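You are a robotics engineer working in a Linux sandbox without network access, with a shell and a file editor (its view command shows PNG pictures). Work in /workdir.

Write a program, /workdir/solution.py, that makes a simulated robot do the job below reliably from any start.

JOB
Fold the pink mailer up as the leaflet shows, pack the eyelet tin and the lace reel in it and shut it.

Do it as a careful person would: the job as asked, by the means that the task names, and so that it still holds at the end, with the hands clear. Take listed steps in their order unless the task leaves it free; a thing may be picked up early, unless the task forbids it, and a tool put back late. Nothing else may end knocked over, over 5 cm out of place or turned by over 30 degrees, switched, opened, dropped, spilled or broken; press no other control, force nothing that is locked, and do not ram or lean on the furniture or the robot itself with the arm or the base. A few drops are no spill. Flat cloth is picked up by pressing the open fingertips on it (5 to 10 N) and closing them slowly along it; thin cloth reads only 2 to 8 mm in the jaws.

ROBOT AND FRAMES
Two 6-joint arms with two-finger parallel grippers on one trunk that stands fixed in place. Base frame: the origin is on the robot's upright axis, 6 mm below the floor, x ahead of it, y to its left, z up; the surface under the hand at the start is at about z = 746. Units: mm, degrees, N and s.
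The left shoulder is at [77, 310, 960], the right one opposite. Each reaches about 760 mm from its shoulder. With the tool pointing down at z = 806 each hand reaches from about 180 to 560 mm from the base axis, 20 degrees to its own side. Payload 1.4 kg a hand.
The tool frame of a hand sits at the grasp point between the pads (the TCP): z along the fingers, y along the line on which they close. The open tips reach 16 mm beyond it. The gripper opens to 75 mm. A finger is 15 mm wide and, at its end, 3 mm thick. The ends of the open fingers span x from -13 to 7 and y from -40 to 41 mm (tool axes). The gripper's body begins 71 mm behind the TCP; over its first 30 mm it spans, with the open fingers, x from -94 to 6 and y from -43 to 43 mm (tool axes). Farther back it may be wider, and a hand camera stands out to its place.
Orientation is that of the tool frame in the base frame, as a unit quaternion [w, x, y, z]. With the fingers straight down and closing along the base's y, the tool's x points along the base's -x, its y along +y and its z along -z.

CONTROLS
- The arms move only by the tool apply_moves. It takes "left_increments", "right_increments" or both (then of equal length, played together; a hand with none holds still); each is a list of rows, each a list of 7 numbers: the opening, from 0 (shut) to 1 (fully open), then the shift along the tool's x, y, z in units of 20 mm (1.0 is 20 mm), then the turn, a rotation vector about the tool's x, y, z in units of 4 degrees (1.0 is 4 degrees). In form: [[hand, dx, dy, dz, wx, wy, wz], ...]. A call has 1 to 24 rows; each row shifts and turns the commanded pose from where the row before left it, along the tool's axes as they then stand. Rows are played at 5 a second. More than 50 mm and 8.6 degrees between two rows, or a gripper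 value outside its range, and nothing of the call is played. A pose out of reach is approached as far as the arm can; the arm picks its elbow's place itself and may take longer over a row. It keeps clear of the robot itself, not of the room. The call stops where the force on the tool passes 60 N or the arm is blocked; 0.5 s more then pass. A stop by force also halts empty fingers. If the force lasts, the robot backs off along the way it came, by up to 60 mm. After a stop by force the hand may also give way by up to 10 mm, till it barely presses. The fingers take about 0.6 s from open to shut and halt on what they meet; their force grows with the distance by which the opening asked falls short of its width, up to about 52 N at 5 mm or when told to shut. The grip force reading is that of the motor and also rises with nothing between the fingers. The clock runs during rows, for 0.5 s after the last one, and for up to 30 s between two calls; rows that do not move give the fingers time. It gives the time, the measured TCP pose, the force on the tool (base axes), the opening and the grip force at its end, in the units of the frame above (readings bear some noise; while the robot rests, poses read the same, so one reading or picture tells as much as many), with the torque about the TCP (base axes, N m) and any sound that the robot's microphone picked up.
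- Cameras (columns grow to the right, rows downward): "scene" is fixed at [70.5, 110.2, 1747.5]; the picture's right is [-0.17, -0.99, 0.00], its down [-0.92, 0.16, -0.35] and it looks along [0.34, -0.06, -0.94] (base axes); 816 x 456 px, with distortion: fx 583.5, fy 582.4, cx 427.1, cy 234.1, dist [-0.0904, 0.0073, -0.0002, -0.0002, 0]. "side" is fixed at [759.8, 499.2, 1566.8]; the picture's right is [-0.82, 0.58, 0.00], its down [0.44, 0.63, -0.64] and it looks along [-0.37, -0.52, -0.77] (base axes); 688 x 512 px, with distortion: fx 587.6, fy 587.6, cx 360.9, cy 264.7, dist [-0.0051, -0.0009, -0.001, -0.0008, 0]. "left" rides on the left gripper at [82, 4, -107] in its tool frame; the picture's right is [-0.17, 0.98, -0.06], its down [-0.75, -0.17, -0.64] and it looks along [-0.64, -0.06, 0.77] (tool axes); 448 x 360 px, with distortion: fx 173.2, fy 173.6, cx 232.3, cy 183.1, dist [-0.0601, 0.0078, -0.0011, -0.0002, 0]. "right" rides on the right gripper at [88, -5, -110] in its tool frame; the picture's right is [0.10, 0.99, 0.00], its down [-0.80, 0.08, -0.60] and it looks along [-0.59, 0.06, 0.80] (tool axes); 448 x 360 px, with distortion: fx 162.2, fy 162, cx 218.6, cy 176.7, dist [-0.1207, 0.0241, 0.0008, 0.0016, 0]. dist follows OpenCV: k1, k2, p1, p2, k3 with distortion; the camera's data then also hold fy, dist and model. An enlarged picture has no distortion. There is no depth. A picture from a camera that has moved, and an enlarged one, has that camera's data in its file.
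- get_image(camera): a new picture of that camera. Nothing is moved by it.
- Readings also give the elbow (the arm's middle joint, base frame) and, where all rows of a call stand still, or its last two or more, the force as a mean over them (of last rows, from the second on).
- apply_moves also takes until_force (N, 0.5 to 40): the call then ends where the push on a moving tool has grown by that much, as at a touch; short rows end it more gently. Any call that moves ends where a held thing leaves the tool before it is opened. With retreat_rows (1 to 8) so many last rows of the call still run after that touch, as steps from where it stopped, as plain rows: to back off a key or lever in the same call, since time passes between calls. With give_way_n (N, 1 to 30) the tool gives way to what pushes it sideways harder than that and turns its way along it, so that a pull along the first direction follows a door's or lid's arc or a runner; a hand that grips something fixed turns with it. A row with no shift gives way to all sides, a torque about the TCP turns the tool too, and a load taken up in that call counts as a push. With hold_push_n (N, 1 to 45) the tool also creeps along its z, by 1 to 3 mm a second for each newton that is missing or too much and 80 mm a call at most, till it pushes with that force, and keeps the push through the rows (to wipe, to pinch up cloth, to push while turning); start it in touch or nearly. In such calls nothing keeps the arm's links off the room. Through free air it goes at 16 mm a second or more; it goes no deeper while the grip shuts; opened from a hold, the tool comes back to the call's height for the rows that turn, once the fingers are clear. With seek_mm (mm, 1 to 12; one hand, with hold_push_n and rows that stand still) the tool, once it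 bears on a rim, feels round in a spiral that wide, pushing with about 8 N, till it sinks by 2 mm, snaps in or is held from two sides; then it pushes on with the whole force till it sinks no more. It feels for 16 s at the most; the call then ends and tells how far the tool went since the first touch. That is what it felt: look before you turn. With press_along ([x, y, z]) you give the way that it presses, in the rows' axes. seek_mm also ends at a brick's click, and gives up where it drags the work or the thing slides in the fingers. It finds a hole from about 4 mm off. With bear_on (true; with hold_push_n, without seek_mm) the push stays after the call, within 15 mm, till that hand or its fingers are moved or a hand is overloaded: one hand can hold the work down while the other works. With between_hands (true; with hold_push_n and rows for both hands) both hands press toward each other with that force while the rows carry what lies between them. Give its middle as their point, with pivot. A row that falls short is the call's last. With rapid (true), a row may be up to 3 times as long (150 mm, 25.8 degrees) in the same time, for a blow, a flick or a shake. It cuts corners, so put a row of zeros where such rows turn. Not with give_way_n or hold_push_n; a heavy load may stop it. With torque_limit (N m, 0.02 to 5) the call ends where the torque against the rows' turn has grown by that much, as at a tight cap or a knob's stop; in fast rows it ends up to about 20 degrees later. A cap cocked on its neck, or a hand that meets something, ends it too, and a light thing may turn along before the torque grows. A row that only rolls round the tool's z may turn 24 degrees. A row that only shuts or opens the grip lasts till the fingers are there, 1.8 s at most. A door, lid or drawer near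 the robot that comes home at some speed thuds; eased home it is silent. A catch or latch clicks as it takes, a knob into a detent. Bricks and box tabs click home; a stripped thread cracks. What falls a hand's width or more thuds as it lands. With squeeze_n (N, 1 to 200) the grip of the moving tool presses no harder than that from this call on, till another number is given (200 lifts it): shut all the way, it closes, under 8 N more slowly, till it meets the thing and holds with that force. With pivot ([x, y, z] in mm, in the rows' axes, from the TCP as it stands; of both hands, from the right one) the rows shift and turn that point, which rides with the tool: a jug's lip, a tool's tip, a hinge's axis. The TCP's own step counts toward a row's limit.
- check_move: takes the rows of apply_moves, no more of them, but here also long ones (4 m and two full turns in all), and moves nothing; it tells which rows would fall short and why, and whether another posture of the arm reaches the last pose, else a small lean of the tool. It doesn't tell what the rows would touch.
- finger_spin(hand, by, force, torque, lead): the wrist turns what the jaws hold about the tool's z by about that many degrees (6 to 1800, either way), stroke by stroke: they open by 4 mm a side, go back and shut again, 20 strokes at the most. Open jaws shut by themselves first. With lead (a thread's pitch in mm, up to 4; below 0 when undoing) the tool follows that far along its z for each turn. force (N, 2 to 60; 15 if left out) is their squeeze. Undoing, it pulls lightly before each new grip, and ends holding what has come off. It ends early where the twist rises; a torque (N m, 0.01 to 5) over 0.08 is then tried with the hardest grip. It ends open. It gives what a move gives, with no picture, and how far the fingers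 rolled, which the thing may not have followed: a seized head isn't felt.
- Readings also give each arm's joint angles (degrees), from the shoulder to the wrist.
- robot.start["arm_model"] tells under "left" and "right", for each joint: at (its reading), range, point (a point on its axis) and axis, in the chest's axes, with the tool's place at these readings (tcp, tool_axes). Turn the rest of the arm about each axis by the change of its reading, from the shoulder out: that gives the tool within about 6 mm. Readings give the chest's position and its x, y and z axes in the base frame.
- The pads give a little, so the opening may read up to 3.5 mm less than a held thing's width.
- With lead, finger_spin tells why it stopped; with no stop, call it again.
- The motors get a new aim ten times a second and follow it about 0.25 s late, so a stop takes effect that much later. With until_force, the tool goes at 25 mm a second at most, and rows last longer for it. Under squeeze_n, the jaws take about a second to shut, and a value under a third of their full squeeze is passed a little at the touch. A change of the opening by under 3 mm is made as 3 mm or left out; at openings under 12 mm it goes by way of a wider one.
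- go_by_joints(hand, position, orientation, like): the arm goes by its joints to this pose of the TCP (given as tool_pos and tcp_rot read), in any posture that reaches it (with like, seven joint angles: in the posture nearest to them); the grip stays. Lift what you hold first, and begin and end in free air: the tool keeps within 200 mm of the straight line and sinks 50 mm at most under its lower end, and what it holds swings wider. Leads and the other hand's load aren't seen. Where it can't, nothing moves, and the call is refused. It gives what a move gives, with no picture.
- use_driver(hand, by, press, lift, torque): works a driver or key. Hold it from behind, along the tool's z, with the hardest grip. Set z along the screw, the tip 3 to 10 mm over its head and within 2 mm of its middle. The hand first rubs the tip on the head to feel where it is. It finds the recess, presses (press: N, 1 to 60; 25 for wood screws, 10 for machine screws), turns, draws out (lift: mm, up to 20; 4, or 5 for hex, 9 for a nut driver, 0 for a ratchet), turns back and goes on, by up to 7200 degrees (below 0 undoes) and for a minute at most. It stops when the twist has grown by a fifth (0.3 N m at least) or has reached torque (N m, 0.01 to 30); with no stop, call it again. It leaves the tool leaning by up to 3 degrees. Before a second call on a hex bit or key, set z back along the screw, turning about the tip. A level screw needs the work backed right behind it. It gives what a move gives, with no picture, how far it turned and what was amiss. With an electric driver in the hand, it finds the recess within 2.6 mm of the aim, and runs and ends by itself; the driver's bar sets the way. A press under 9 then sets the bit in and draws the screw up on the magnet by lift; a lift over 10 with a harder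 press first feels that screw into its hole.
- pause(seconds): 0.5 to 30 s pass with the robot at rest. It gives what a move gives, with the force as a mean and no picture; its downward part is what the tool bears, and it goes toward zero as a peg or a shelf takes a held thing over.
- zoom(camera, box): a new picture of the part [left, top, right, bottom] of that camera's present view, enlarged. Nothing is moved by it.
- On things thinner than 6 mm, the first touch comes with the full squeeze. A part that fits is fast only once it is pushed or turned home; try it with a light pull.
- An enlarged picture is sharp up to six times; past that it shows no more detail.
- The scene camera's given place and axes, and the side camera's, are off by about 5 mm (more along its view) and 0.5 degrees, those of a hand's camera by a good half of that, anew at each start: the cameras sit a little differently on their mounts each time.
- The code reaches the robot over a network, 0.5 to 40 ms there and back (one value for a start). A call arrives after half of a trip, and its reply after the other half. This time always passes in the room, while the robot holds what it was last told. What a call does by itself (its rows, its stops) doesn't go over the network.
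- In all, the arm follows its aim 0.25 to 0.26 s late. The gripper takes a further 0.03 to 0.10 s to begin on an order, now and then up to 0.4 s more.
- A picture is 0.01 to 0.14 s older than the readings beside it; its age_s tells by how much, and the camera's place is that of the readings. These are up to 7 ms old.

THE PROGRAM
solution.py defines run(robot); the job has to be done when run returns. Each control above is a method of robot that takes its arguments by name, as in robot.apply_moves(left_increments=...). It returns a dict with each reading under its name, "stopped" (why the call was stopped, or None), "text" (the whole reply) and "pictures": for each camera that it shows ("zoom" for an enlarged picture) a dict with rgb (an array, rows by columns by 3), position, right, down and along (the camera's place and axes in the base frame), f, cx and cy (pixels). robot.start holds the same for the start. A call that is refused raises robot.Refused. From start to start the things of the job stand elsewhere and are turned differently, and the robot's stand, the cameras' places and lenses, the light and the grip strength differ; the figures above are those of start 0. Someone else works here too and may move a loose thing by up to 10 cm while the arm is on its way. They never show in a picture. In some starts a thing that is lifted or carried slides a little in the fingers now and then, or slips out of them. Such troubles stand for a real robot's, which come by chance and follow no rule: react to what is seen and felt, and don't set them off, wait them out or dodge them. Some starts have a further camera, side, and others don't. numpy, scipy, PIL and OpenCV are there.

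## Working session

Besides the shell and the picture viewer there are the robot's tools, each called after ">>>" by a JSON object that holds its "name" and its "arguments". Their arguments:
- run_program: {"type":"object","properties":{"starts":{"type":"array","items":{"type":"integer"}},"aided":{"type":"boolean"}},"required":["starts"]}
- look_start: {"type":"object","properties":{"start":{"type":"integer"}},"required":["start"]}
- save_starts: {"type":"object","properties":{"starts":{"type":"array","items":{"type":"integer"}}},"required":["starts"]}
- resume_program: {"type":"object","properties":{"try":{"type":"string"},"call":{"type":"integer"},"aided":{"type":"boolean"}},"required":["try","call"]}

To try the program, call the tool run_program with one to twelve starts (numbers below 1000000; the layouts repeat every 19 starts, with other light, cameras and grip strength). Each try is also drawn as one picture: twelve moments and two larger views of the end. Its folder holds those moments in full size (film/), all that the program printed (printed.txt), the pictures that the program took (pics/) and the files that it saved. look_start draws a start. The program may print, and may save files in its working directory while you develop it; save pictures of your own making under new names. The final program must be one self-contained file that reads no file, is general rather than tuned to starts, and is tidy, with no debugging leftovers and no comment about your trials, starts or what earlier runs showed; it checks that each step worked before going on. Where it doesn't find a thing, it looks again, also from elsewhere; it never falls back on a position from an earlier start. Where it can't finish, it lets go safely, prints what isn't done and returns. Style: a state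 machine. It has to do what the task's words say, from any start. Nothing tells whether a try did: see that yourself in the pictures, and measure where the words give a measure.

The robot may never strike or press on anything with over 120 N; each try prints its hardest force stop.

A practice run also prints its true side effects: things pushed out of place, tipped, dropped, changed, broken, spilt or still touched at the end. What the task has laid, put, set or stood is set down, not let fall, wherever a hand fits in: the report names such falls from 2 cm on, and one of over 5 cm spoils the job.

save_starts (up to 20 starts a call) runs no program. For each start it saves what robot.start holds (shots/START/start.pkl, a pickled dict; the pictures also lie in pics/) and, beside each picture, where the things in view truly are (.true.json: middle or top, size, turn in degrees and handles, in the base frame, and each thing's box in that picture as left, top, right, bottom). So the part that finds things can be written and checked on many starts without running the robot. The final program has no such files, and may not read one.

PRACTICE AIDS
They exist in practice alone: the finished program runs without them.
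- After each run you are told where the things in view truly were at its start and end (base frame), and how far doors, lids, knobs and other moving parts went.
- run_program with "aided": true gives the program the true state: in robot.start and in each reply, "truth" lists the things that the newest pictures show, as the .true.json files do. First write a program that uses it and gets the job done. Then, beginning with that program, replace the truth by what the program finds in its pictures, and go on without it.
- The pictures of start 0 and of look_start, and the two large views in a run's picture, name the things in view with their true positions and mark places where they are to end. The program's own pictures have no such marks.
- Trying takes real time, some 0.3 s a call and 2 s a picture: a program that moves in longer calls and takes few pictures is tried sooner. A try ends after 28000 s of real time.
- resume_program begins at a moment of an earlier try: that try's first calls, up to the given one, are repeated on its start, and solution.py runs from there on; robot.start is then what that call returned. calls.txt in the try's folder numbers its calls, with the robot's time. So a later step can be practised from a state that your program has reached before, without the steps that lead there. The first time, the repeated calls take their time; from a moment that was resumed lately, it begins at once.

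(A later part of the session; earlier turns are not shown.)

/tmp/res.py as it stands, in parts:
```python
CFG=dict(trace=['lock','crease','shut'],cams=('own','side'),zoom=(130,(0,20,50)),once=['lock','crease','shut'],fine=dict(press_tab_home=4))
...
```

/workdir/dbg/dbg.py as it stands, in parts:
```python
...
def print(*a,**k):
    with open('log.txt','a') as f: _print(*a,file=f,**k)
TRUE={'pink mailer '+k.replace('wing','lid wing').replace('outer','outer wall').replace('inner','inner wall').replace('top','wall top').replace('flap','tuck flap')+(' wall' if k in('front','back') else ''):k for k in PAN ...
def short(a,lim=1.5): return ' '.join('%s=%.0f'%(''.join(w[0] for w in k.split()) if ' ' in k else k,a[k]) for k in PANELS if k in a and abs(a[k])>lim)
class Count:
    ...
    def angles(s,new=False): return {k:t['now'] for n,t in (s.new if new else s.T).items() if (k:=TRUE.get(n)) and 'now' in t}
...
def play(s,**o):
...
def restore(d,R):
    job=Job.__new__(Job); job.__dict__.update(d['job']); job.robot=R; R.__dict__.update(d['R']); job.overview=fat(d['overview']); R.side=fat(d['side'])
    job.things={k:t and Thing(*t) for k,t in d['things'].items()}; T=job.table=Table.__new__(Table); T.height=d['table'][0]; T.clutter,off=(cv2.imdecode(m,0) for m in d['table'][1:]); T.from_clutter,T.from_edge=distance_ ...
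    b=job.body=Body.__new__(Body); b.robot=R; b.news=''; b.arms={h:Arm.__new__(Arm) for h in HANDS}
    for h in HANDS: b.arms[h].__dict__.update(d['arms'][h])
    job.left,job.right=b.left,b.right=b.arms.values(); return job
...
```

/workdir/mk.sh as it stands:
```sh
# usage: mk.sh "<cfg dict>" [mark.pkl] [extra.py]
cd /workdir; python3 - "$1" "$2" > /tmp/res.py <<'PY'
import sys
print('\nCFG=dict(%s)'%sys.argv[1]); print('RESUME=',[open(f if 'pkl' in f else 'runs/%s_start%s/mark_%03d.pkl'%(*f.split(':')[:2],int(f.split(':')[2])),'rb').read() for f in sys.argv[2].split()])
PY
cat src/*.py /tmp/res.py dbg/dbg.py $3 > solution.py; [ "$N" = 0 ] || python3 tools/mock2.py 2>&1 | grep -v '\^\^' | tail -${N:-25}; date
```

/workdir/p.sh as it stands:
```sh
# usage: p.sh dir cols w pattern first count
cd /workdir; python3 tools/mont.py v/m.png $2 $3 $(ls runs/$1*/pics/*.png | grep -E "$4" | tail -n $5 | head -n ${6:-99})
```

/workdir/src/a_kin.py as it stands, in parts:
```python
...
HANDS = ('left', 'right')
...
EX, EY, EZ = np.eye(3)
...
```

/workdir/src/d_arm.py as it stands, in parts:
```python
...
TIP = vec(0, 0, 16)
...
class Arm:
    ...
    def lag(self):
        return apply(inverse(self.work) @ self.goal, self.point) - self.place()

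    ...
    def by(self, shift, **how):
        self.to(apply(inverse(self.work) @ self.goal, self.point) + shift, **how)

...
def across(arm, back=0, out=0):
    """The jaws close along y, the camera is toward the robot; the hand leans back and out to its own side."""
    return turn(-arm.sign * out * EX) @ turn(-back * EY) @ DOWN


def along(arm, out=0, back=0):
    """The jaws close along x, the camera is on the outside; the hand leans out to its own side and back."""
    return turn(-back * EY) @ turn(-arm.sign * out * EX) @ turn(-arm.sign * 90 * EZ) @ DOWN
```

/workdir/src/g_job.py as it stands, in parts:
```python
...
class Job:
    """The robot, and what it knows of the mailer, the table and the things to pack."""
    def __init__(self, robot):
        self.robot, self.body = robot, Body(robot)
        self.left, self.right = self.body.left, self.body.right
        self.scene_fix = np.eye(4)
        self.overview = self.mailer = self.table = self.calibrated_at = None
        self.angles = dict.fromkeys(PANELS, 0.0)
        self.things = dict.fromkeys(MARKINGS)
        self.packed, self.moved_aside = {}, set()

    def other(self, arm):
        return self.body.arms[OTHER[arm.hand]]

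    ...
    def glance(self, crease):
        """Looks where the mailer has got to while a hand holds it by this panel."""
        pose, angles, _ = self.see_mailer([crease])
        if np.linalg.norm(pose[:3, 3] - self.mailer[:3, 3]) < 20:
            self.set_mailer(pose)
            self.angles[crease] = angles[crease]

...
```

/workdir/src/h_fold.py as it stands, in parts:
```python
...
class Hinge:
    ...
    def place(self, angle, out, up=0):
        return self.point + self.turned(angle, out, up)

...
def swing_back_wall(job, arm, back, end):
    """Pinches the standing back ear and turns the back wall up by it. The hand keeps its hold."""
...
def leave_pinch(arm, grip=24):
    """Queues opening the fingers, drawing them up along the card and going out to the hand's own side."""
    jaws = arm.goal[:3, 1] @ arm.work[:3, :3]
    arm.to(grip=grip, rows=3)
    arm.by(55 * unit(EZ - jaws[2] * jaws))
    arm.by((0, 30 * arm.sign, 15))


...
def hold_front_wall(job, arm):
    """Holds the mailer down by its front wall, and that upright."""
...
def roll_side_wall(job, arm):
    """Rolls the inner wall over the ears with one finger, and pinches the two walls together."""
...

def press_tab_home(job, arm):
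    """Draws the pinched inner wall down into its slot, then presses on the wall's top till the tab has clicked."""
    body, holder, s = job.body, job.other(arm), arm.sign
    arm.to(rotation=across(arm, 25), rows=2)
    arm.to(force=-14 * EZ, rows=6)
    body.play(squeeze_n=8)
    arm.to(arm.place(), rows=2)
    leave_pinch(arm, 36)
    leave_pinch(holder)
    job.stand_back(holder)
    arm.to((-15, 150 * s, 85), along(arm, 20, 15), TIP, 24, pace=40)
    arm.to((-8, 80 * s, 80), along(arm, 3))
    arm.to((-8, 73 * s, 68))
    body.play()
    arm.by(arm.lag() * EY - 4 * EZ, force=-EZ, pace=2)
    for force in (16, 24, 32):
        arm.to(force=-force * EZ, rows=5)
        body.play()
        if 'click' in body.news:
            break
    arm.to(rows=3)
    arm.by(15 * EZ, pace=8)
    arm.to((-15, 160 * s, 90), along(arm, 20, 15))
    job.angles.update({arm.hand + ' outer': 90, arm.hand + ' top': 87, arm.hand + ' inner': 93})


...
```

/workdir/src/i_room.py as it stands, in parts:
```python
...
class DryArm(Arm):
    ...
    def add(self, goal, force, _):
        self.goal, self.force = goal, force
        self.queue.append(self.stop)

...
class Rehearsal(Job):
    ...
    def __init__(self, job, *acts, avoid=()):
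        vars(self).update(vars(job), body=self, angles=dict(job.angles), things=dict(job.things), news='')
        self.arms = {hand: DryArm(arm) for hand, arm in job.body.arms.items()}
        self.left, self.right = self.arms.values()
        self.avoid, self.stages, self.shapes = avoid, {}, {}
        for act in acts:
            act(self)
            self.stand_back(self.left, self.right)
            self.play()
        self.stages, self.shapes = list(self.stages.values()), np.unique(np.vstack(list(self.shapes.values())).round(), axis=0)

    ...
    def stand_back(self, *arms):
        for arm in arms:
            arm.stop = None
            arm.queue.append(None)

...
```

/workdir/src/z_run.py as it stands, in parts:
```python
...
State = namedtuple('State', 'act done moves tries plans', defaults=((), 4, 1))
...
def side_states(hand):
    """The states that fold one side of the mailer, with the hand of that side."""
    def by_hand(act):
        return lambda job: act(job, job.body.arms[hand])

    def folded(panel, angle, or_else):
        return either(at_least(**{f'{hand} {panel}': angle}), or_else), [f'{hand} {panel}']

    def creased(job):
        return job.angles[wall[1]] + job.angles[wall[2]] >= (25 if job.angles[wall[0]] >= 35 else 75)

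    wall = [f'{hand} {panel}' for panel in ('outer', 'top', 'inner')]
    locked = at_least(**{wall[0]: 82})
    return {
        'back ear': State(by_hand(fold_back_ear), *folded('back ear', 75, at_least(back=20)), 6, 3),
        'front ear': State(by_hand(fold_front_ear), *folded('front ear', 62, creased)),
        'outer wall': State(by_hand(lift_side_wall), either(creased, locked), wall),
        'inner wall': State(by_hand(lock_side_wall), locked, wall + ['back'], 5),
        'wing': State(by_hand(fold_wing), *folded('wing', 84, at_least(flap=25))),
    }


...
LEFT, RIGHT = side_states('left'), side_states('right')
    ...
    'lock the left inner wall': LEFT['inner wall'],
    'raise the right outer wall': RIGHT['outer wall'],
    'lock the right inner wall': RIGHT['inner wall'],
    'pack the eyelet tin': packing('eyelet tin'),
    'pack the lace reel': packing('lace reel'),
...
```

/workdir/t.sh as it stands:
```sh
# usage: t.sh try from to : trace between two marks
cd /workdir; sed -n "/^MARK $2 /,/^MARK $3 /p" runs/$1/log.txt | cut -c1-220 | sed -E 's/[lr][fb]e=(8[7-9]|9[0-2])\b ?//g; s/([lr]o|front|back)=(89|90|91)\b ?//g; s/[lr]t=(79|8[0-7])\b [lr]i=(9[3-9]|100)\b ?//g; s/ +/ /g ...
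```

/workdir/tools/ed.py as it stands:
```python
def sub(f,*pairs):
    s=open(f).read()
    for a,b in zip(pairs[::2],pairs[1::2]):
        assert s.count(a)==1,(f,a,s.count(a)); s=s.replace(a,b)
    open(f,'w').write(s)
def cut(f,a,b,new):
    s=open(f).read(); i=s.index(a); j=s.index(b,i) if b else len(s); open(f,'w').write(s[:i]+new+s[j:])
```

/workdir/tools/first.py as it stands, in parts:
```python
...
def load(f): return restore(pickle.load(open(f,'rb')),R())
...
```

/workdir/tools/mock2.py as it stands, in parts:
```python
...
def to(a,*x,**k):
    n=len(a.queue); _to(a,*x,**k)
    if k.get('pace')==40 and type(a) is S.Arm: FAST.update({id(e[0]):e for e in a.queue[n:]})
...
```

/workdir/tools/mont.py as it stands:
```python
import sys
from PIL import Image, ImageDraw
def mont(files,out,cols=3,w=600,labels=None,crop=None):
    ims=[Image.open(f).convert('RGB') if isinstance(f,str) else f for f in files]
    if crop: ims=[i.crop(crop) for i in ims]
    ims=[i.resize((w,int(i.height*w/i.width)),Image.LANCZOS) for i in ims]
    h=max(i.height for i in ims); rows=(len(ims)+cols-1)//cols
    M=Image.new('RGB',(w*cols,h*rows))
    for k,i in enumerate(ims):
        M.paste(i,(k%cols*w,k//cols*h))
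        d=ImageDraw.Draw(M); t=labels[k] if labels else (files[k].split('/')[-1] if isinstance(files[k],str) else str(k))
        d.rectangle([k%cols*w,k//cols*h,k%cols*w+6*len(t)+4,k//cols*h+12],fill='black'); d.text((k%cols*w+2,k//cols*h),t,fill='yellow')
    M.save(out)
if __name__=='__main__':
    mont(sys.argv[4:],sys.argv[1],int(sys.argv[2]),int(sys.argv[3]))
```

View /workdir/v/m.png

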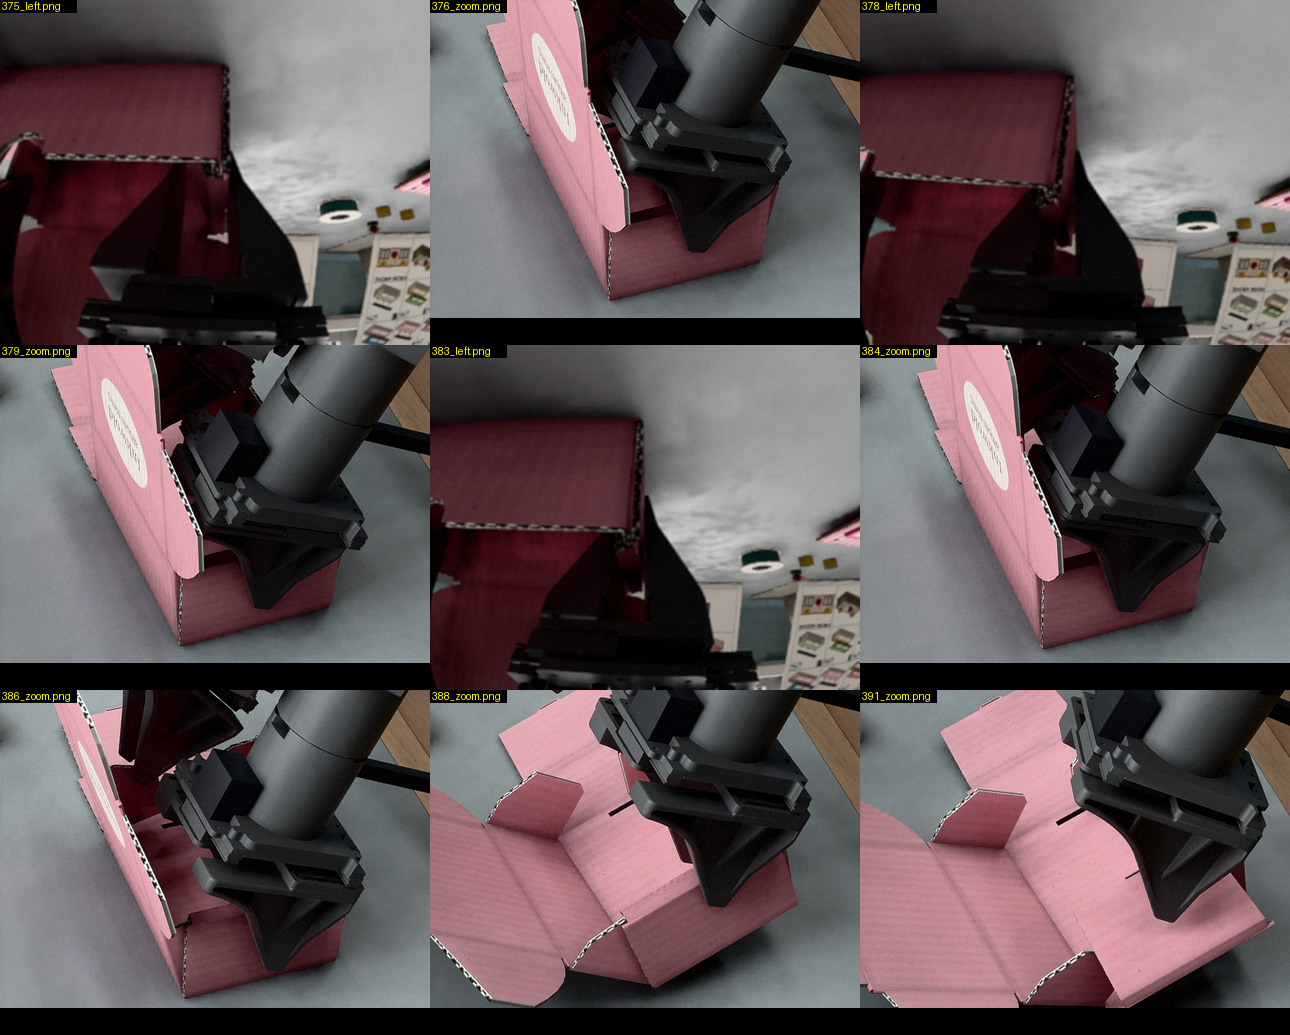

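```bash
cd /workdir; grep -l click runs/0[3-6]*/log.txt runs/0[3-6]*/printed.txt | tr '\n' ' '; for f in $(grep -l click runs/0[3-6]*/log.txt runs/0[3-6]*/printed.txt); do echo $f; grep -B1 -A1 click $f | sed -E 's/(front|back|[lr][fb]e|[lr]w|lid|flap)=[-0-9]+ ?//g; s/ +/ /g' | cut -c1-130; done | head -60
```

```text
runs/057_start0/log.txt runs/059_start0/log.txt runs/065_start19/log.txt runs/065_start38/log.txt runs/065_start57/log.txt runs/068_start19/log.txt runs/069_start38/log.txt runs/057_start0/log.txt
 == 241 [ 1. -3. 0.] 0 lo=90 lt=80 li=101 
 TEXT 242 ['heard: click']
 roll2 l goal [-10. 75. 15.] off [ 0.5 1.1 -10.8] w 9.3
runs/059_start0/log.txt
 == 285 [2. 1. 0.] 0 lo=90 lt=86 li=94 ro=90 rt=71 ri=109
 TEXT 286 ['heard: click']
 roll_side_wa r goal [-12. -74. 16.] off [ 0.2 -0. -0.1] w 9.3
runs/065_start19/log.txt
roll_sid l -12,74,16 off -0,-3,1 F 0.0,0.0,0.0 w9 | == 313 [ 0. -4. 0.] 1 lo=90 lt=70 li=110 
 TEXT 314 ['heard: click']
roll_sid l -12,74,16 off -3,-2,-2 F 0.0,0.0,-18.0 w9 | == 315 [-1. -4. 0.] 1 lo=90 lt=80 li=100 
runs/065_start38/log.txt
roll_sid l -12,74,16 off -1,-2,3 F 0.0,0.0,0.0 w9 | == 329 [ 0. -3. 0.] 0 lo=90 lt=70 li=110 
 TEXT 330 ['heard: click']
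roll_sid l -12,74,16 off -2,-0,-0 F 0.0,0.0,-18.0 w9 | == 331 [ 0. -3. 0.] 0 lo=90 lt=83 li=97 
--
roll_sid r -12,-74,16 off 3,0,2 F 0.0,0.0,0.0 w9 | == 380 [-1. 1. 0.] 0 lo=90 lt=83 li=97 ro=90 rt=70 ri=110
 TEXT 381 ['heard: click']
roll_sid r -12,-74,16 off -1,-0,-2 F 0.0,0.0,-18.0 w9 | == 382 [-1. 1. 0.] 0 lo=90 lt=83 li=97 ro=90 rt=80 ri=100
runs/065_start57/log.txt
roll_sid l -12,74,16 off 3,-5,6 F 0.0,0.0,0.0 w8 | == 346 [ 1. -6. 1.] 1 1 lo=90 lt=71 li=109 
 TEXT 347 ['heard: click']
roll_sid l -12,74,16 off 3,-2,3 F 0.0,0.0,-18.0 w9 | == 348 [ 1. -6. 0.] 1 1 lo=90 lt=81 li=99 
runs/068_start19/log.txt
roll_sid r -12,-74,11 off -0,0,2 F 0.0,0.0,1.0 w9 | == 387 [1. 0. 1.] 0 1 lo=90 lt=79 li=100 ro=90 rt=65 ri=115
click_ta l 22,231,130 off -1,-1,-2 F 0.0,0.0,0.0 w24 | == 389 [-1. 3. 5.] 0 4 lo=90 lt=79 li=100 ro=90 rt=69 ri=111
click_ta r -13,-73,13 off -5,-5,-4 F 0.0,0.0,-18.0 w11 | == 391 [-1. -2. 0.] -1 lo=90 lt=79 li=100 ro=90 rt=78 ri=102
 TEXT 392 ['heard: click']
click_ta r -13,-73,13 off -4,11,-5 F 0.0,0.0,-18.0 w10 | == 393 [ 1. 15. 0.] -1 lo=90 li=100 ro=90 rt=85 ri=96
 == look 398 [-4. -1. 0.] 4 lo=90 lt=79 li=100 ro=90 rt=83
runs/069_start38/log.txt
roll_sid r -12,-74,13 off 5,1,0 F 0.0,0.0,1.0 w10 | == 378 [-0. 1. 1.] 0 1 lo=90 lt=83 li=97 ro=90 rt=77 ri=103
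 TEXT 379 ['heard: click']
press_ta r -12,-74,13 off 0,-1,-3 F 0.0,0.0,-14.0 w9 | == 380 [-1. -0. 0.] 0 lo=90 lt=83 li=97 ro=90 rt=80 ri=100
```

```bash
cd /workdir && cat > /tmp/e.py <<'EOF'
exec(open('tools/ed.py').read())
cut('src/h_fold.py','def press_tab_home','','''def draw_tab_in(job, arm):
    """Slides the fingers down the pinched walls, ever more loosely, till the inner wall's tab clicks into its slot."""
    for squeeze, force in ((8, 16), (5, 20), (3, 20)):
        arm.to(rotation=across(arm, 25), rows=2)
        arm.to(force=-force * EZ, rows=6)
        job.body.play(squeeze_n=squeeze)
        if 'click' in job.body.news:
            break
    arm.to(arm.place(), rows=2)


def lock_side_wall(job, arm):
    """The other hand holds the back wall upright if it isn't yet, or else the front wall."""
    holder, s = job.other(arm), arm.sign
    if job.angles['back'] < 75:
        swing_back_wall(job, holder, job.angles['back'] - 37, 87)
        job.glance('back')
    else:
        hold_front_wall(job, holder)
    job.body.news = ''
    roll_side_wall(job, arm)
    draw_tab_in(job, arm)
    for grip, height in ((36, 12), (50, 25), (74, 50), (74, 85)):
        arm.to((-12, 85 * s, height), across(arm, 25, height / 5), (6.5, s * grip / 2, 16), grip, pace=10, rows=2)
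    arm.by((0, 60 * s, 40))
    job.stand_back(arm)
    job.body.play()
    leave_pinch(holder)
    job.angles.update({arm.hand + ' outer': 90, arm.hand + ' top': 87, arm.hand + ' inner': 93})
    job.pressed.discard(arm.hand)


def press_tab_home(job, arm):
    """Presses on the top of a side wall, which seats its tab in the slot."""
    s = arm.sign
    arm.to((-15, 150 * s, 95), along(arm, 20, 15), TIP, 24, pace=40)
    arm.to((-8, 80 * s, 80), along(arm, 3))
    arm.to((-8, 73 * s, 68))
    job.body.play()
    arm.by(arm.lag() * EY - 4 * EZ, force=-EZ, pace=2)
    arm.to(force=-20 * EZ, rows=6)
    job.body.play()
    if arm.place()[2] > 45:
        job.pressed.add(arm.hand)
    arm.to(rows=3)
    arm.by(15 * EZ, pace=8)
    arm.to((-15, 160 * s, 90), along(arm, 20, 15))
''')
sub('src/g_job.py','self.packed, self.moved_aside = {}, set()','self.packed, self.moved_aside, self.pressed = {}, set(), set()')
sub('src/i_room.py',"things=dict(job.things), news='')","things=dict(job.things),\n                          pressed=set(job.pressed), news='click')")
sub('src/z_run.py',"""        'wing': State(""","""        'tab': State(by_hand(press_tab_home), lambda job: hand in job.pressed),
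        'wing': State(""","""    'raise the right outer wall'""","""    'press the left tab home': LEFT['tab'],
    'raise the right outer wall'""","""    'pack the eyelet tin'""","""    'press the right tab home': RIGHT['tab'],
    'pack the eyelet tin'""","plans=7","plans=9")
sub('dbg/dbg.py',"job=Job.__new__(Job);","job=Job.__new__(Job); job.pressed={h for h in HANDS if d['job']['angles'][h+' outer']>80};",
"'%s=%.0f'%(''.join","('%s=%.1f' if k in CFG.get('exact',()) else '%s=%.0f')%(''.join")
EOF
python3 /tmp/e.py; sh mk.sh "trace=['lock','crease','shut','press'],cams=('own','side'),zoom=(110,(0,50,50)),once=['press','crease','shut'],fine=dict(crease_flap=2),exact=['left outer','left top','left inner']" "077:11:314 077:1:538"; python3 tools/mock2.py runs/077_start11/mark_314.pkl
```

```text
crease the tuck flap
  warn crease_flap:1900 take_lid:1860 pinch:1048 {'r flap': -1}
end
mock time 40
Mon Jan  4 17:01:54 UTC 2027
lock the left inner wall
  warn lock_side_wall:1449 roll_side_wall:1414 {'l left inner': -1}
  warn lock_side_wall:1449 roll_side_wall:1423 {'l left front ear': -1, 'l left back ear': 1}
press the left tab home
end
mock time 46
```

>>> {"name": "resume_program", "arguments": {"try": "077_start11", "call": 314, "aided": true}}

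```text
start 11: the program ran to its end; ended at 602 s after 50 calls; force stops 0; side effects: none; picture: runs/081_start11/film.png
truly, at the start (base frame, mm): pink mailer middle [421.0, -40.0, 744.0], turned -103.0 degrees; eyelet tin middle [500.0, -251.0, 751.0], turned -171.0 degrees; pink mailer inside top [425.0, -40.0, 745.0], turned -103.0 degrees; lace reel middle [665.0, 130.0, 751.0], turned 99.0 degrees; pink mailer right inner wall middle [382.0, -211.0, 744.0], turned to -0.0 degrees (shut 90.0, open 0.0); pink mailer right wall top middle [390.0, -179.0, 744.0], turned to -0.0 degrees (shut 90.0, open 0.0); pink mailer left front ear middle [366.0, 72.0, 744.0], turned to -0.0 degrees (shut 90.0, open 0.0); pink mailer right outer wall middle [397.0, -146.0, 744.0], turned to -0.0 degrees (shut 90.0, open 0.0); pink mailer right front ear middle [324.0, -116.0, 744.0], turned to -0.0 degrees (shut 90.0, open 0.0); pink mailer left wall top middle [452.0, 100.0, 744.0], turned to -0.0 degrees (shut 90.0, open 0.0); pink mailer left outer wall middle [445.0, 67.0, 744.0], turned to -0.0 degrees (shut 90.0, open 0.0); pink mailer left inner wall middle [460.0, 132.0, 744.0], turned to -0.0 degrees (shut 90.0, open 0.0); pink mailer front wall middle [344.0, -22.0, 744.0], turned to 0.0 degrees (shut 90.0, open 0.0); pink mailer right back ear middle [476.0, -151.0, 744.0], turned to 0.0 degrees (shut 90.0, open 0.0); book page middle [410.0, 295.0, 755.0], turned -111.0 degrees; board rest middle [449.0, 280.0, 747.0], turned -111.0 degrees
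truly, at the end (base frame, mm): pink mailer middle [396.0, -28.0, 744.0], turned -94.0 degrees; eyelet tin middle [500.0, -251.0, 751.0], turned -171.0 degrees; pink mailer inside top [400.0, -29.0, 745.0], turned -94.0 degrees; lace reel middle [569.0, 176.0, 751.0], turned 104.0 degrees; book page middle [489.0, 265.0, 755.0], turned -111.0 degrees; board rest middle [449.0, 280.0, 747.0], turned -111.0 degrees; book page middle [410.0, 295.0, 755.0], turned -111.0 degrees; pink mailer right lid wing middle [458.0, -122.0, 850.0], turned to 0.1 degrees (shut 90.0, open 0.0); pink mailer right inner wall middle [385.0, -204.0, 745.0], turned to 1.2 degrees (shut 90.0, open 0.0); pink mailer left lid wing middle [469.0, 56.0, 850.0], turned to 0.2 degrees (shut 90.0, open 0.0); pink mailer right wall top middle [387.0, -171.0, 744.0], turned to 1.1 degrees (shut 90.0, open 0.0); pink mailer left wall top middle [400.0, 47.0, 805.0], turned to 76.0 degrees (shut 90.0, open 0.0); pink mailer right outer wall middle [389.0, -137.0, 744.0], turned to 0.2 degrees (shut 90.0, open 0.0); pink mailer right back ear middle [424.0, -105.0, 776.0], turned to 91.3 degrees (shut 90.0, open 0.0); pink mailer left outer wall middle [401.0, 50.0, 774.0], turned to 89.7 degrees (shut 90.0, open 0.0); pink mailer left back ear middle [433.0, 44.0, 776.0], turned to 89.9 degrees (shut 90.0, open 0.0)
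truly, parts that move: pink mailer right inner wall turns from 90 (shut) to 0 (open) degrees: -0 at the start, -0 to 1.3 on the way, 1.2 at the end; pink mailer right wall top turns from 90 (shut) to 0 (open) degrees: -0 at the start, -0 to 1.2 on the way, 1.1 at the end; pink mailer left front ear turns from 90 (shut) to 0 (open) degrees: -0 at the start, -0 to 102 on the way, 89.4 at the end; pink mailer right outer wall turns from 90 (shut) to 0 (open) degrees: -0 at the start, -0 to 0.7 on the way, 0.2 at the end; pink mailer right front ear turns from 90 (shut) to 0 (open) degrees: -0 at the start, -0 to 101.4 on the way, 101.4 at the end; pink mailer left wall top turns from 90 (shut) to 0 (open) degrees: -0 at the start, -0 to 89.1 on the way, 76 at the end; pink mailer left outer wall turns from 90 (shut) to 0 (open) degrees: -0 at the start, -0 to 90.4 on the way, 89.7 at the end; pink mailer left inner wall turns from 90 (shut) to 0 (open) degrees: -0 at the start, -0 to 110 on the way, 103.2 at the end
```

>>> {"name": "resume_program", "arguments": {"try": "077_start1", "call": 538, "aided": true}}

```text
start 1: the program ran to its end; ended at 954 s after 67 calls; force stops 0; side effects: none; picture: runs/082_start1/film.png
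truly, at the start (base frame, mm): pink mailer middle [266.0, 50.0, 742.0], turned -93.0 degrees; eyelet tin middle [370.0, 323.0, 749.0], turned -50.0 degrees; pink mailer inside top [270.0, 50.0, 744.0], turned -93.0 degrees; lace reel middle [392.0, -189.0, 750.0], turned 140.0 degrees; pink mailer right outer wall middle [261.0, -59.0, 742.0], turned to -0.0 degrees (shut 90.0, open 0.0); pink mailer right wall top middle [259.0, -92.0, 742.0], turned to -0.0 degrees (shut 90.0, open 0.0); pink mailer right back ear middle [340.0, -50.0, 742.0], turned to 0.0 degrees (shut 90.0, open 0.0); pink mailer right inner wall middle [258.0, -125.0, 742.0], turned to -0.0 degrees (shut 90.0, open 0.0); pink mailer left inner wall middle [275.0, 226.0, 742.0], turned to -0.0 degrees (shut 90.0, open 0.0); pink mailer right front ear middle [184.0, -42.0, 742.0], turned to -0.0 degrees (shut 90.0, open 0.0); pink mailer left wall top middle [273.0, 193.0, 742.0], turned to -0.0 degrees (shut 90.0, open 0.0); pink mailer left back ear middle [349.0, 143.0, 742.0], turned to 0.0 degrees (shut 90.0, open 0.0); pink mailer back wall middle [346.0, 46.0, 742.0], turned to -0.0 degrees (shut 90.0, open 0.0); pink mailer left outer wall middle [272.0, 159.0, 742.0], turned to -0.0 degrees (shut 90.0, open 0.0); pink mailer front wall middle [187.0, 54.0, 742.0], turned to 0.0 degrees (shut 90.0, open 0.0); pink mailer right lid wing middle [419.0, -46.0, 742.0], turned to 0.0 degrees (shut 90.0, open 0.0)
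truly, at the end (base frame, mm): pink mailer middle [450.0, -20.0, 742.0], turned -92.0 degrees; eyelet tin middle [450.0, 13.0, 752.0], turned -3.0 degrees; pink mailer inside top [454.0, -20.0, 744.0], turned -92.0 degrees; lace reel middle [446.0, -46.0, 753.0], turned 129.0 degrees; mailer leaflet middle [607.0, 201.0, 874.0], turned -71.0 degrees; pink mailer right lid wing middle [473.0, -86.0, 850.0], turned to 95.1 degrees (shut 90.0, open 0.0); yellow baby t-shirt middle [341.0, -371.0, 762.0], its own corners (two of the hem, then the upper outer ends) [[293.0, -458.0, 743.0], [340.0, -437.0, 762.0], [446.0, -436.0, 744.0], [291.0, -285.0, 742.0]], the middle of its top edge [431.0, -387.0, 749.0], 26% lying open; pink mailer right wall top middle [448.0, -95.0, 804.0], turned to 85.5 degrees (shut 90.0, open 0.0); pink mailer left wall top middle [453.0, 55.0, 804.0], turned to 81.1 degrees (shut 90.0, open 0.0); pink mailer left lid wing middle [477.0, 43.0, 850.0], turned to 97.0 degrees (shut 90.0, open 0.0); pink mailer right outer wall middle [448.0, -99.0, 773.0], turned to 89.6 degrees (shut 90.0, open 0.0); pink mailer left outer wall middle [453.0, 58.0, 773.0], turned to 89.6 degrees (shut 90.0, open 0.0); pink mailer right inner wall middle [448.0, -92.0, 774.0], turned to 93.8 degrees (shut 90.0, open 0.0); pink mailer left inner wall middle [453.0, 51.0, 775.0], turned to 98.1 degrees (shut 90.0, open 0.0); rose button middle [425.0, 421.0, 749.0], turned 145.0 degrees; pink mailer tuck flap middle [479.0, -21.0, 919.0], turned to 35.7 degrees (shut 90.0, open 0.0)
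truly, parts that move: pink mailer right outer wall turns from 90 (shut) to 0 (open) degrees: -0 at the start, -0 to 89.6 on the way, 89.6 at the end; pink mailer right wall top turns from 90 (shut) to 0 (open) degrees: -0 at the start, -0 to 85.5 on the way, 85.5 at the end; pink mailer right back ear turns from 90 (shut) to 0 (open) degrees: 0 at the start, 0 to 0 on the way, 0 at the end; pink mailer right inner wall turns from 90 (shut) to 0 (open) degrees: -0 at the start, -0 to 93.8 on the way, 93.8 at the end; pink mailer left inner wall turns from 90 (shut) to 0 (open) degrees: -0 at the start, -0 to 98.1 on the way, 98.1 at the end; pink mailer right front ear turns from 90 (shut) to 0 (open) degrees: -0 at the start, -0 to -0 on the way, -0 at the end; pink mailer left wall top turns from 90 (shut) to 0 (open) degrees: -0 at the start, -0 to 81.2 on the way, 81.1 at the end; pink mailer left back ear turns from 90 (shut) to 0 (open) degrees: 0 at the start, 0 to 89.7 on the way, 89.7 at the end
```

```bash
cd /workdir; sh t.sh 081_start11 314 999 | tail -n +6; sh t.sh 082_start1 538 999 | head -12
```

```text
roll_sid l -12,26,62 off -1,-2,2 F -0,-1.5,-2 w62 | == 330 [-1 0 0.] -0 front=82 back=86 lfe=102 .4 lt=60.5 li=29.2 rfe=101 
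roll_sid l -12,56,19 off 2,-4,4 F 0,0,-0.6 w25 | == 333 [-0 -2 0.] 1 front=82 back=86 .6 lt=89 li=68.9 rfe=101 
roll_sid l -12,74,10 off 4,-1,2 F 0,0,1 w9 | == 336 [ 2 -1 1.] 2 1 front=82 back=86 .9 lt=70.1 li=110 rfe=101 
draw_tab l -12,74,10 off -2,2,-1 F 0,0,-16 w9 | == 339 [-1 3 0.] 1 front=82 back=86 .1 lt=71.2 li=108.9 rfe=101 
draw_tab l -12,74,10 off -4,3,-2 F 0,0,-20 w9 | == 342 [-1 3 0.] 1 front=82 back=86 .1 lt=71.5 li=108.6 rfe=101 
draw_tab l -12,74,10 off -3,2,-2 F 0,0,-20 w9 | == 345 [-2 3 0.] 1 front=82 back=86 .1 lt=71.9 li=108.2 rfe=101 
lock_sid l 11,232,130 off -0,-2,1 F 0,0,0 w74 | == 348 [-1 3 0.] 1 front=82 back=85 lt=72.3 li=106.8 rfe=101 
 see 353 (395,-35,-3) back=80 .1 lt=31.1 li=102.2
 thing 353 reel 0.93 [569 170.] -1
 thing 353 tin 0.84 [ 500 -257.] 8
MARK 353 press the left tab home t=585
press_ta l -8,73,68 off 1,1,2 F 0,0,0 w23 | == 356 [1 1 0.] -0 front=82 back=80 .7 lt=72.3 li=106.7 rfe=101
press_ta l -8,72,64 off -2,1,-5 F 0,0,-20 w23 | == 359 [1 1 0.] -0 front=82 back=80 .6 lt=76 li=103.2 rfe=101
 see 364 (395,-35,-4) 
MARK 364 end t=602
MARK 538 crease the tuck flap t=908
 fine l [ 5 217 123.] w55 r [ 31 -230 134.] w45 == 540 [1 0 0.] 0 lw=97 .6 lt=81.2 li=98 rw=95 
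 fine l [ 3 202 119.] w55 r [ 31 -230 134.] w45 == 542 [1 0 0.] 0 lw=97 .6 lt=81.2 li=98 rw=95 
 fine l [ 2 184 114.] w55 r [ 31 -230 134.] w45 == 544 [1 0 0.] 0 lw=97 .6 lt=81.2 li=98 rw=95 rt=86
 fine l [ -1 166 108.] w55 r [ 31 -230 134.] w45 == 546 [1 0 0.] 0 lw=97 .6 lt=81.2 li=98 rw=95 rt=86
 fine l [ -3 148 103.] w55 r [ 31 -230 134.] w45 == 548 [1 0 0.] 0 lw=97 .6 lt=81.2 li=98 rw=95 rt=86
 fine l [ -4 131 99.] w55 r [ 31 -230 134.] w45 == 550 [1 0 0.] 0 lw=97 .6 lt=81.2 li=98 rw=95 rt=86
 fine l [ -5 113 94.] w55 r [ 31 -230 134.] w45 == 552 [1 0 0.] 0 lw=97 .6 lt=81.2 li=98 rw=95 rt=86
 fine l [-5 79 72.] w55 r [ 31 -230 134.] w45 == 554 [1 0 0.] 0 lw=97 .6 lt=81.2 li=98 rw=95 rt=86
 fine l [-6 80 64.] w55 r [ 31 -230 134.] w45 == 556 [1 0 0.] 0 lw=97 .6 lt=81.2 li=98 rw=95 rt=86
 fine l [-11 87 50.] w56 r [ 31 -230 134.] w45 == 558 [1 0 0.] 0 lw=97 .6 lt=81.1 li=98.1 rw=95 ri=94
crease_f l -10,76,63 off -29,34,-51 F -0,-1,-14 w55 | == 561 [1 0 0.] 0 lw=97 .6 lt=81.1 li=98.1 rw=95 rt=86
```

```bash
cd /workdir && python3 - <<'EOF'
import pickle,glob
for k in (1,7,9,15,18):
    last=None
    for f in sorted(glob.glob(f'runs/077_start{k}/look_*.pkl')):
        t=pickle.load(open(f,'rb'))['true']
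        if t.get('left outer',0)>80:
            s=' '.join('%s=%.1f'%(n[:7],t.get(n,0)) for n in ('front','back','left top','right top','left front ear'))
            if s!=last and int(f[-7:-4])<(480 if k==1 else 600 if k==7 else 420): print(k,f[-7:-4],s)
            last=s
EOF
sh p.sh 081 3 430 'zoom|left' 12 12; ls runs/081*/pics/*.png | tail -20 | xargs -n1 basename | tr '\n' ' '
```

```text
1 437 front=0.0 back=0.0 left to=81.1 right t=1.0 left fr=0.0
1 454 front=0.0 back=0.0 left to=81.1 right t=53.7 left fr=89.4
1 469 front=0.0 back=0.0 left to=81.2 right t=85.5 left fr=0.0
7 570 front=0.0 back=0.0 left to=81.2 right t=56.9 left fr=0.0
7 599 front=90.8 back=87.3 left to=0.0 right t=70.8 left fr=89.4
9 322 front=0.0 back=0.0 left to=82.2 right t=1.2 left fr=0.0
9 339 front=0.0 back=0.0 left to=82.2 right t=55.9 left fr=0.0
9 354 front=0.0 back=0.0 left to=83.9 right t=89.1 left fr=0.0
15 358 front=0.0 back=0.0 left to=81.7 right t=1.0 left fr=89.4
15 371 front=0.0 back=0.0 left to=81.7 right t=1.0 left fr=0.0
15 388 front=0.0 back=0.0 left to=81.8 right t=54.4 left fr=0.0
15 403 front=0.0 back=0.0 left to=82.0 right t=85.9 left fr=0.0
18 315 front=0.0 back=0.0 left to=86.2 right t=1.1 left fr=89.4
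18 332 front=0.0 back=0.0 left to=86.2 right t=55.2 left fr=89.4
18 347 front=0.0 back=0.0 left to=86.2 right t=87.1 left fr=89.4
382_left.png 383_zoom.png 385_left.png 386_zoom.png 388_left.png 390_zoom.png 392_left.png 393_zoom.png 395_zoom.png 396_zoom.png 397_left.png 398_right.png 400_left.png 401_zoom.png 403_left.png 404_zoom.png 406_zoom.png 407_zoom.png 408_left.png 409_right.png 
```

View /workdir/v/m.png

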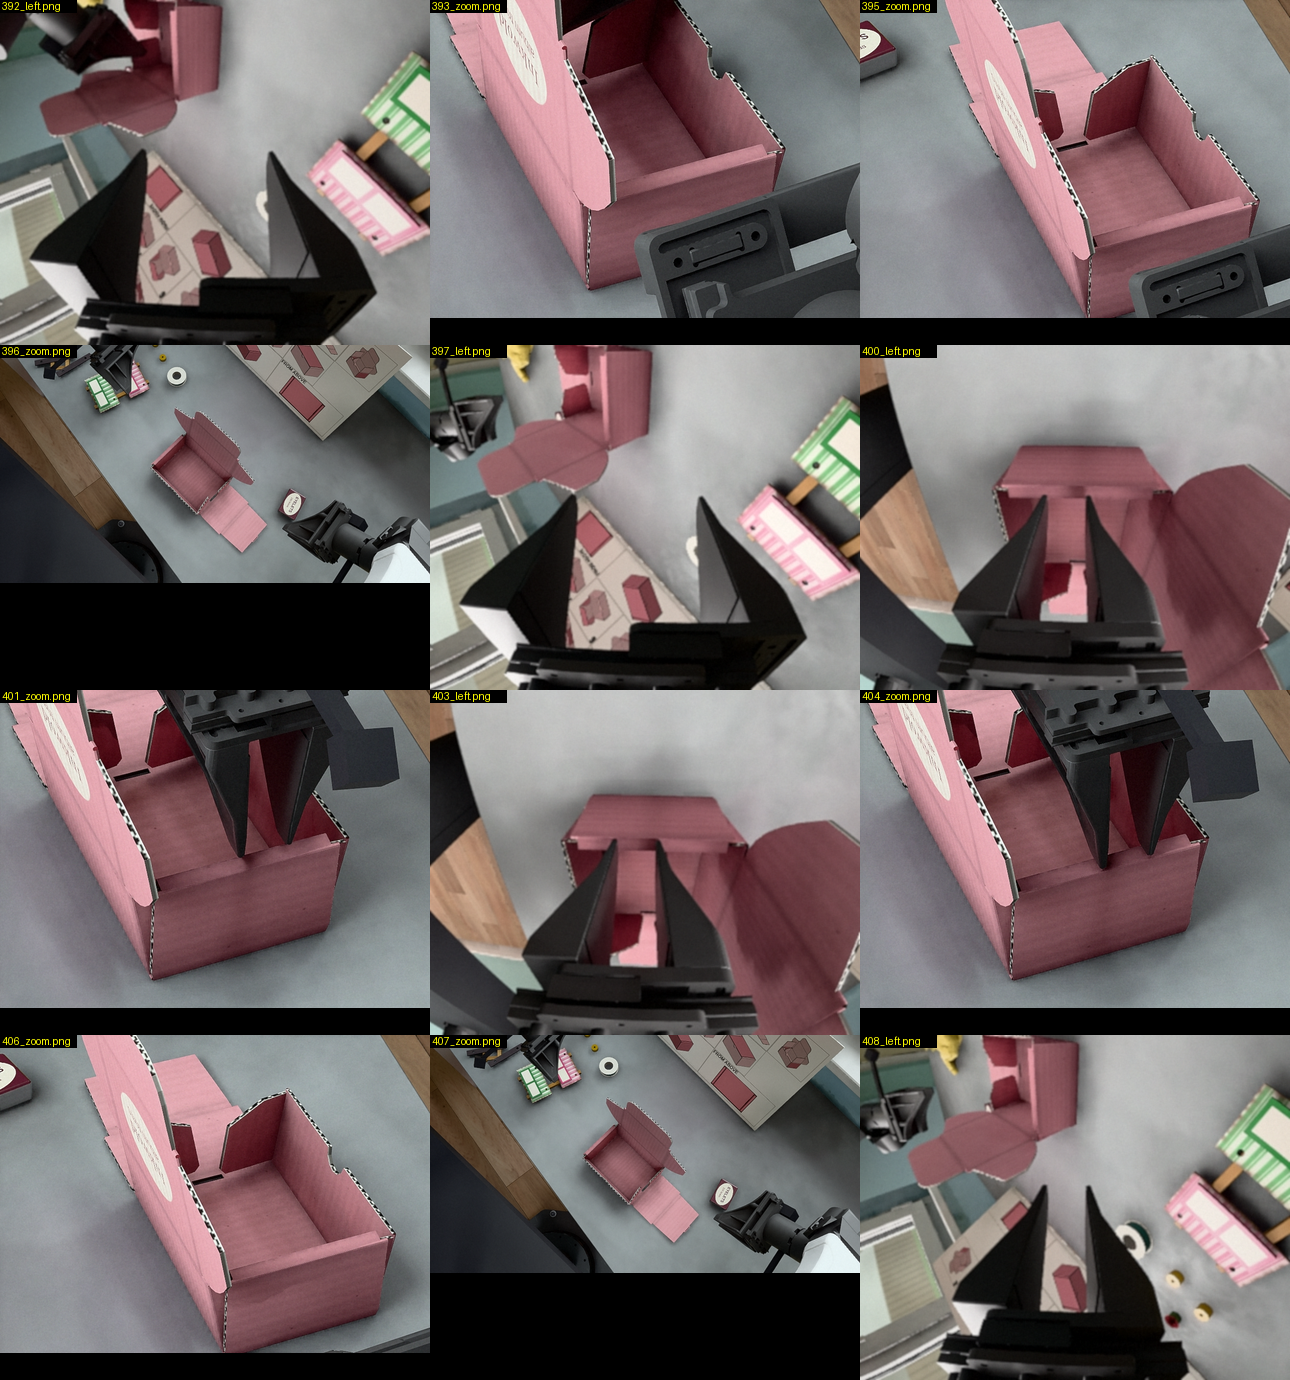

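```bash
cd /workdir && sh t.sh 077_start7 212 229;  sh t.sh 077_start4 264 297 | grep -v TROUBLE; sh t.sh 077_start18 192 208; python3 tools/mont.py v/m.png 4 330 $(ls runs/077_start7/pics/2{1[3-9],2[0-7]}*.png | head -8) $(ls runs/077_start4/pics/2{6[5-9],7[0-9]}*.png | head -8)
```

```text
MARK 212 lift the front wall t=353
raise_fr l 99,15,1 off -3,1,-2 F 0,0,-10 w30 | == 215 [11 -0 30.] -1 38 back=38 
raise_fr r -63,-36,83 off 3,-3,0 F 0,0,0 w61 | == 217 [11 -0 30.] -1 38 back=38 
pinch r -21,-36,121 off -1,-1,-1 F 0,0,0 w3 | == 219 [24 -1 42.] -1 58 front=2 back=58 
raise_fr l 71,221,130 off -0,-0,3 F 0,0,0 w30 | == 221 [26 -0 42.] 0 58 front=2 
raise_fr r -45,-36,42 off 7,0,2 F 0,0,-3 w3 | == 223 [7 1 0.] 0 front=92 back=18 
 see 229 (336,13,11) base=15 front=43 back=17 flap=-2 POSE [ 1 -1 11.] 0 tilt 13
MARK 229 set the base down t=386
MARK 264 lift the front wall t=377
raise_fr l 99,15,1 off -1,1,-3 F 0,0,-10 w30 | == 267 [15 1 31.] -1 39 back=38 
raise_fr r -62,-36,86 off -2,-1,1 F 0,0,0 w60 | == 269 [15 1 31.] -1 39 back=38 
pinch r -21,-36,121 off -4,-1,-1 F 0,0,0 w3 | == 271 [26 1 41.] -1 56 front=5 back=55 
raise_fr l 10,232,130 off 1,-1,-1 F 0,0,0 w30 | == 273 [26 1 41.] -0 55 front=5 back=55 
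raise_fr r -45,-36,42 off 3,4,3 F 0,0,-3 w3 | == 275 [6 7 0.] -0 front=92 back=39 
 see 280 (374,-49,-3) base=1 front=0 rfe=8
MARK 281 lift the front wall t=411
raise_fr l 99,15,1 off -0,1,-3 F 0,0,-10 w30 | == 284 [14 -0 32.] -1 40 front=45 back=39 
raise_fr r -56,-36,92 off -3,2,2 F 0,0,0 w60 | == 286 [14 -0 32.] -1 40 front=49 back=40 
pinch r -21,-36,121 off -5,-1,-1 F 0,0,0 w0 | == 288 [16 -0 35.] -1 45 front=46 back=44 
lift the front wall: the right fingers missed the card
let_go l 83,35,104 off 2,0,-2 F 0,0,0 w38 | r -38,-55,213 off -4,-1,0 F 0,0,0 w26 | == 291 [20 -2 34.] 0 42 front=45 back=42 
 see 296 (382,-52,-2) base=39 front=49 POSE [12 0 34.] -1 tilt 42
MARK 297 set the base down t=438
MARK 192 lift the front wall t=284
raise_fr l 99,15,1 off -4,2,-3 F 0,0,-10 w30 | == 195 [10 0 30.] -0 36 back=36 
raise_fr r -64,-36,83 off -2,3,0 F 0,0,0 w60 | == 197 [10 0 30.] -0 36 back=36 
pinch r -21,-36,121 off -4,3,-2 F 0,0,0 w3 | == 199 [22 0 41.] -0 56 front=5 back=56 
raise_fr l 45,228,130 off -1,1,-1 F 0,0,0 w30 | == 201 [22 0 41.] -0 56 front=5 back=56 
raise_fr r -45,-36,42 off -2,3,0 F 0,0,-3 w3 | == 203 [-2 1 0.] -0 front=94 back=38 
 see 208 (331,-27,4) base=-2 front=44
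 choose best_spot (420,-30,-5) m=9 3s
MARK 208 shift the mailer t=317ls: cannot access 'runs/077_start4/pics/26[5-9]*.png': No such file or directory
```

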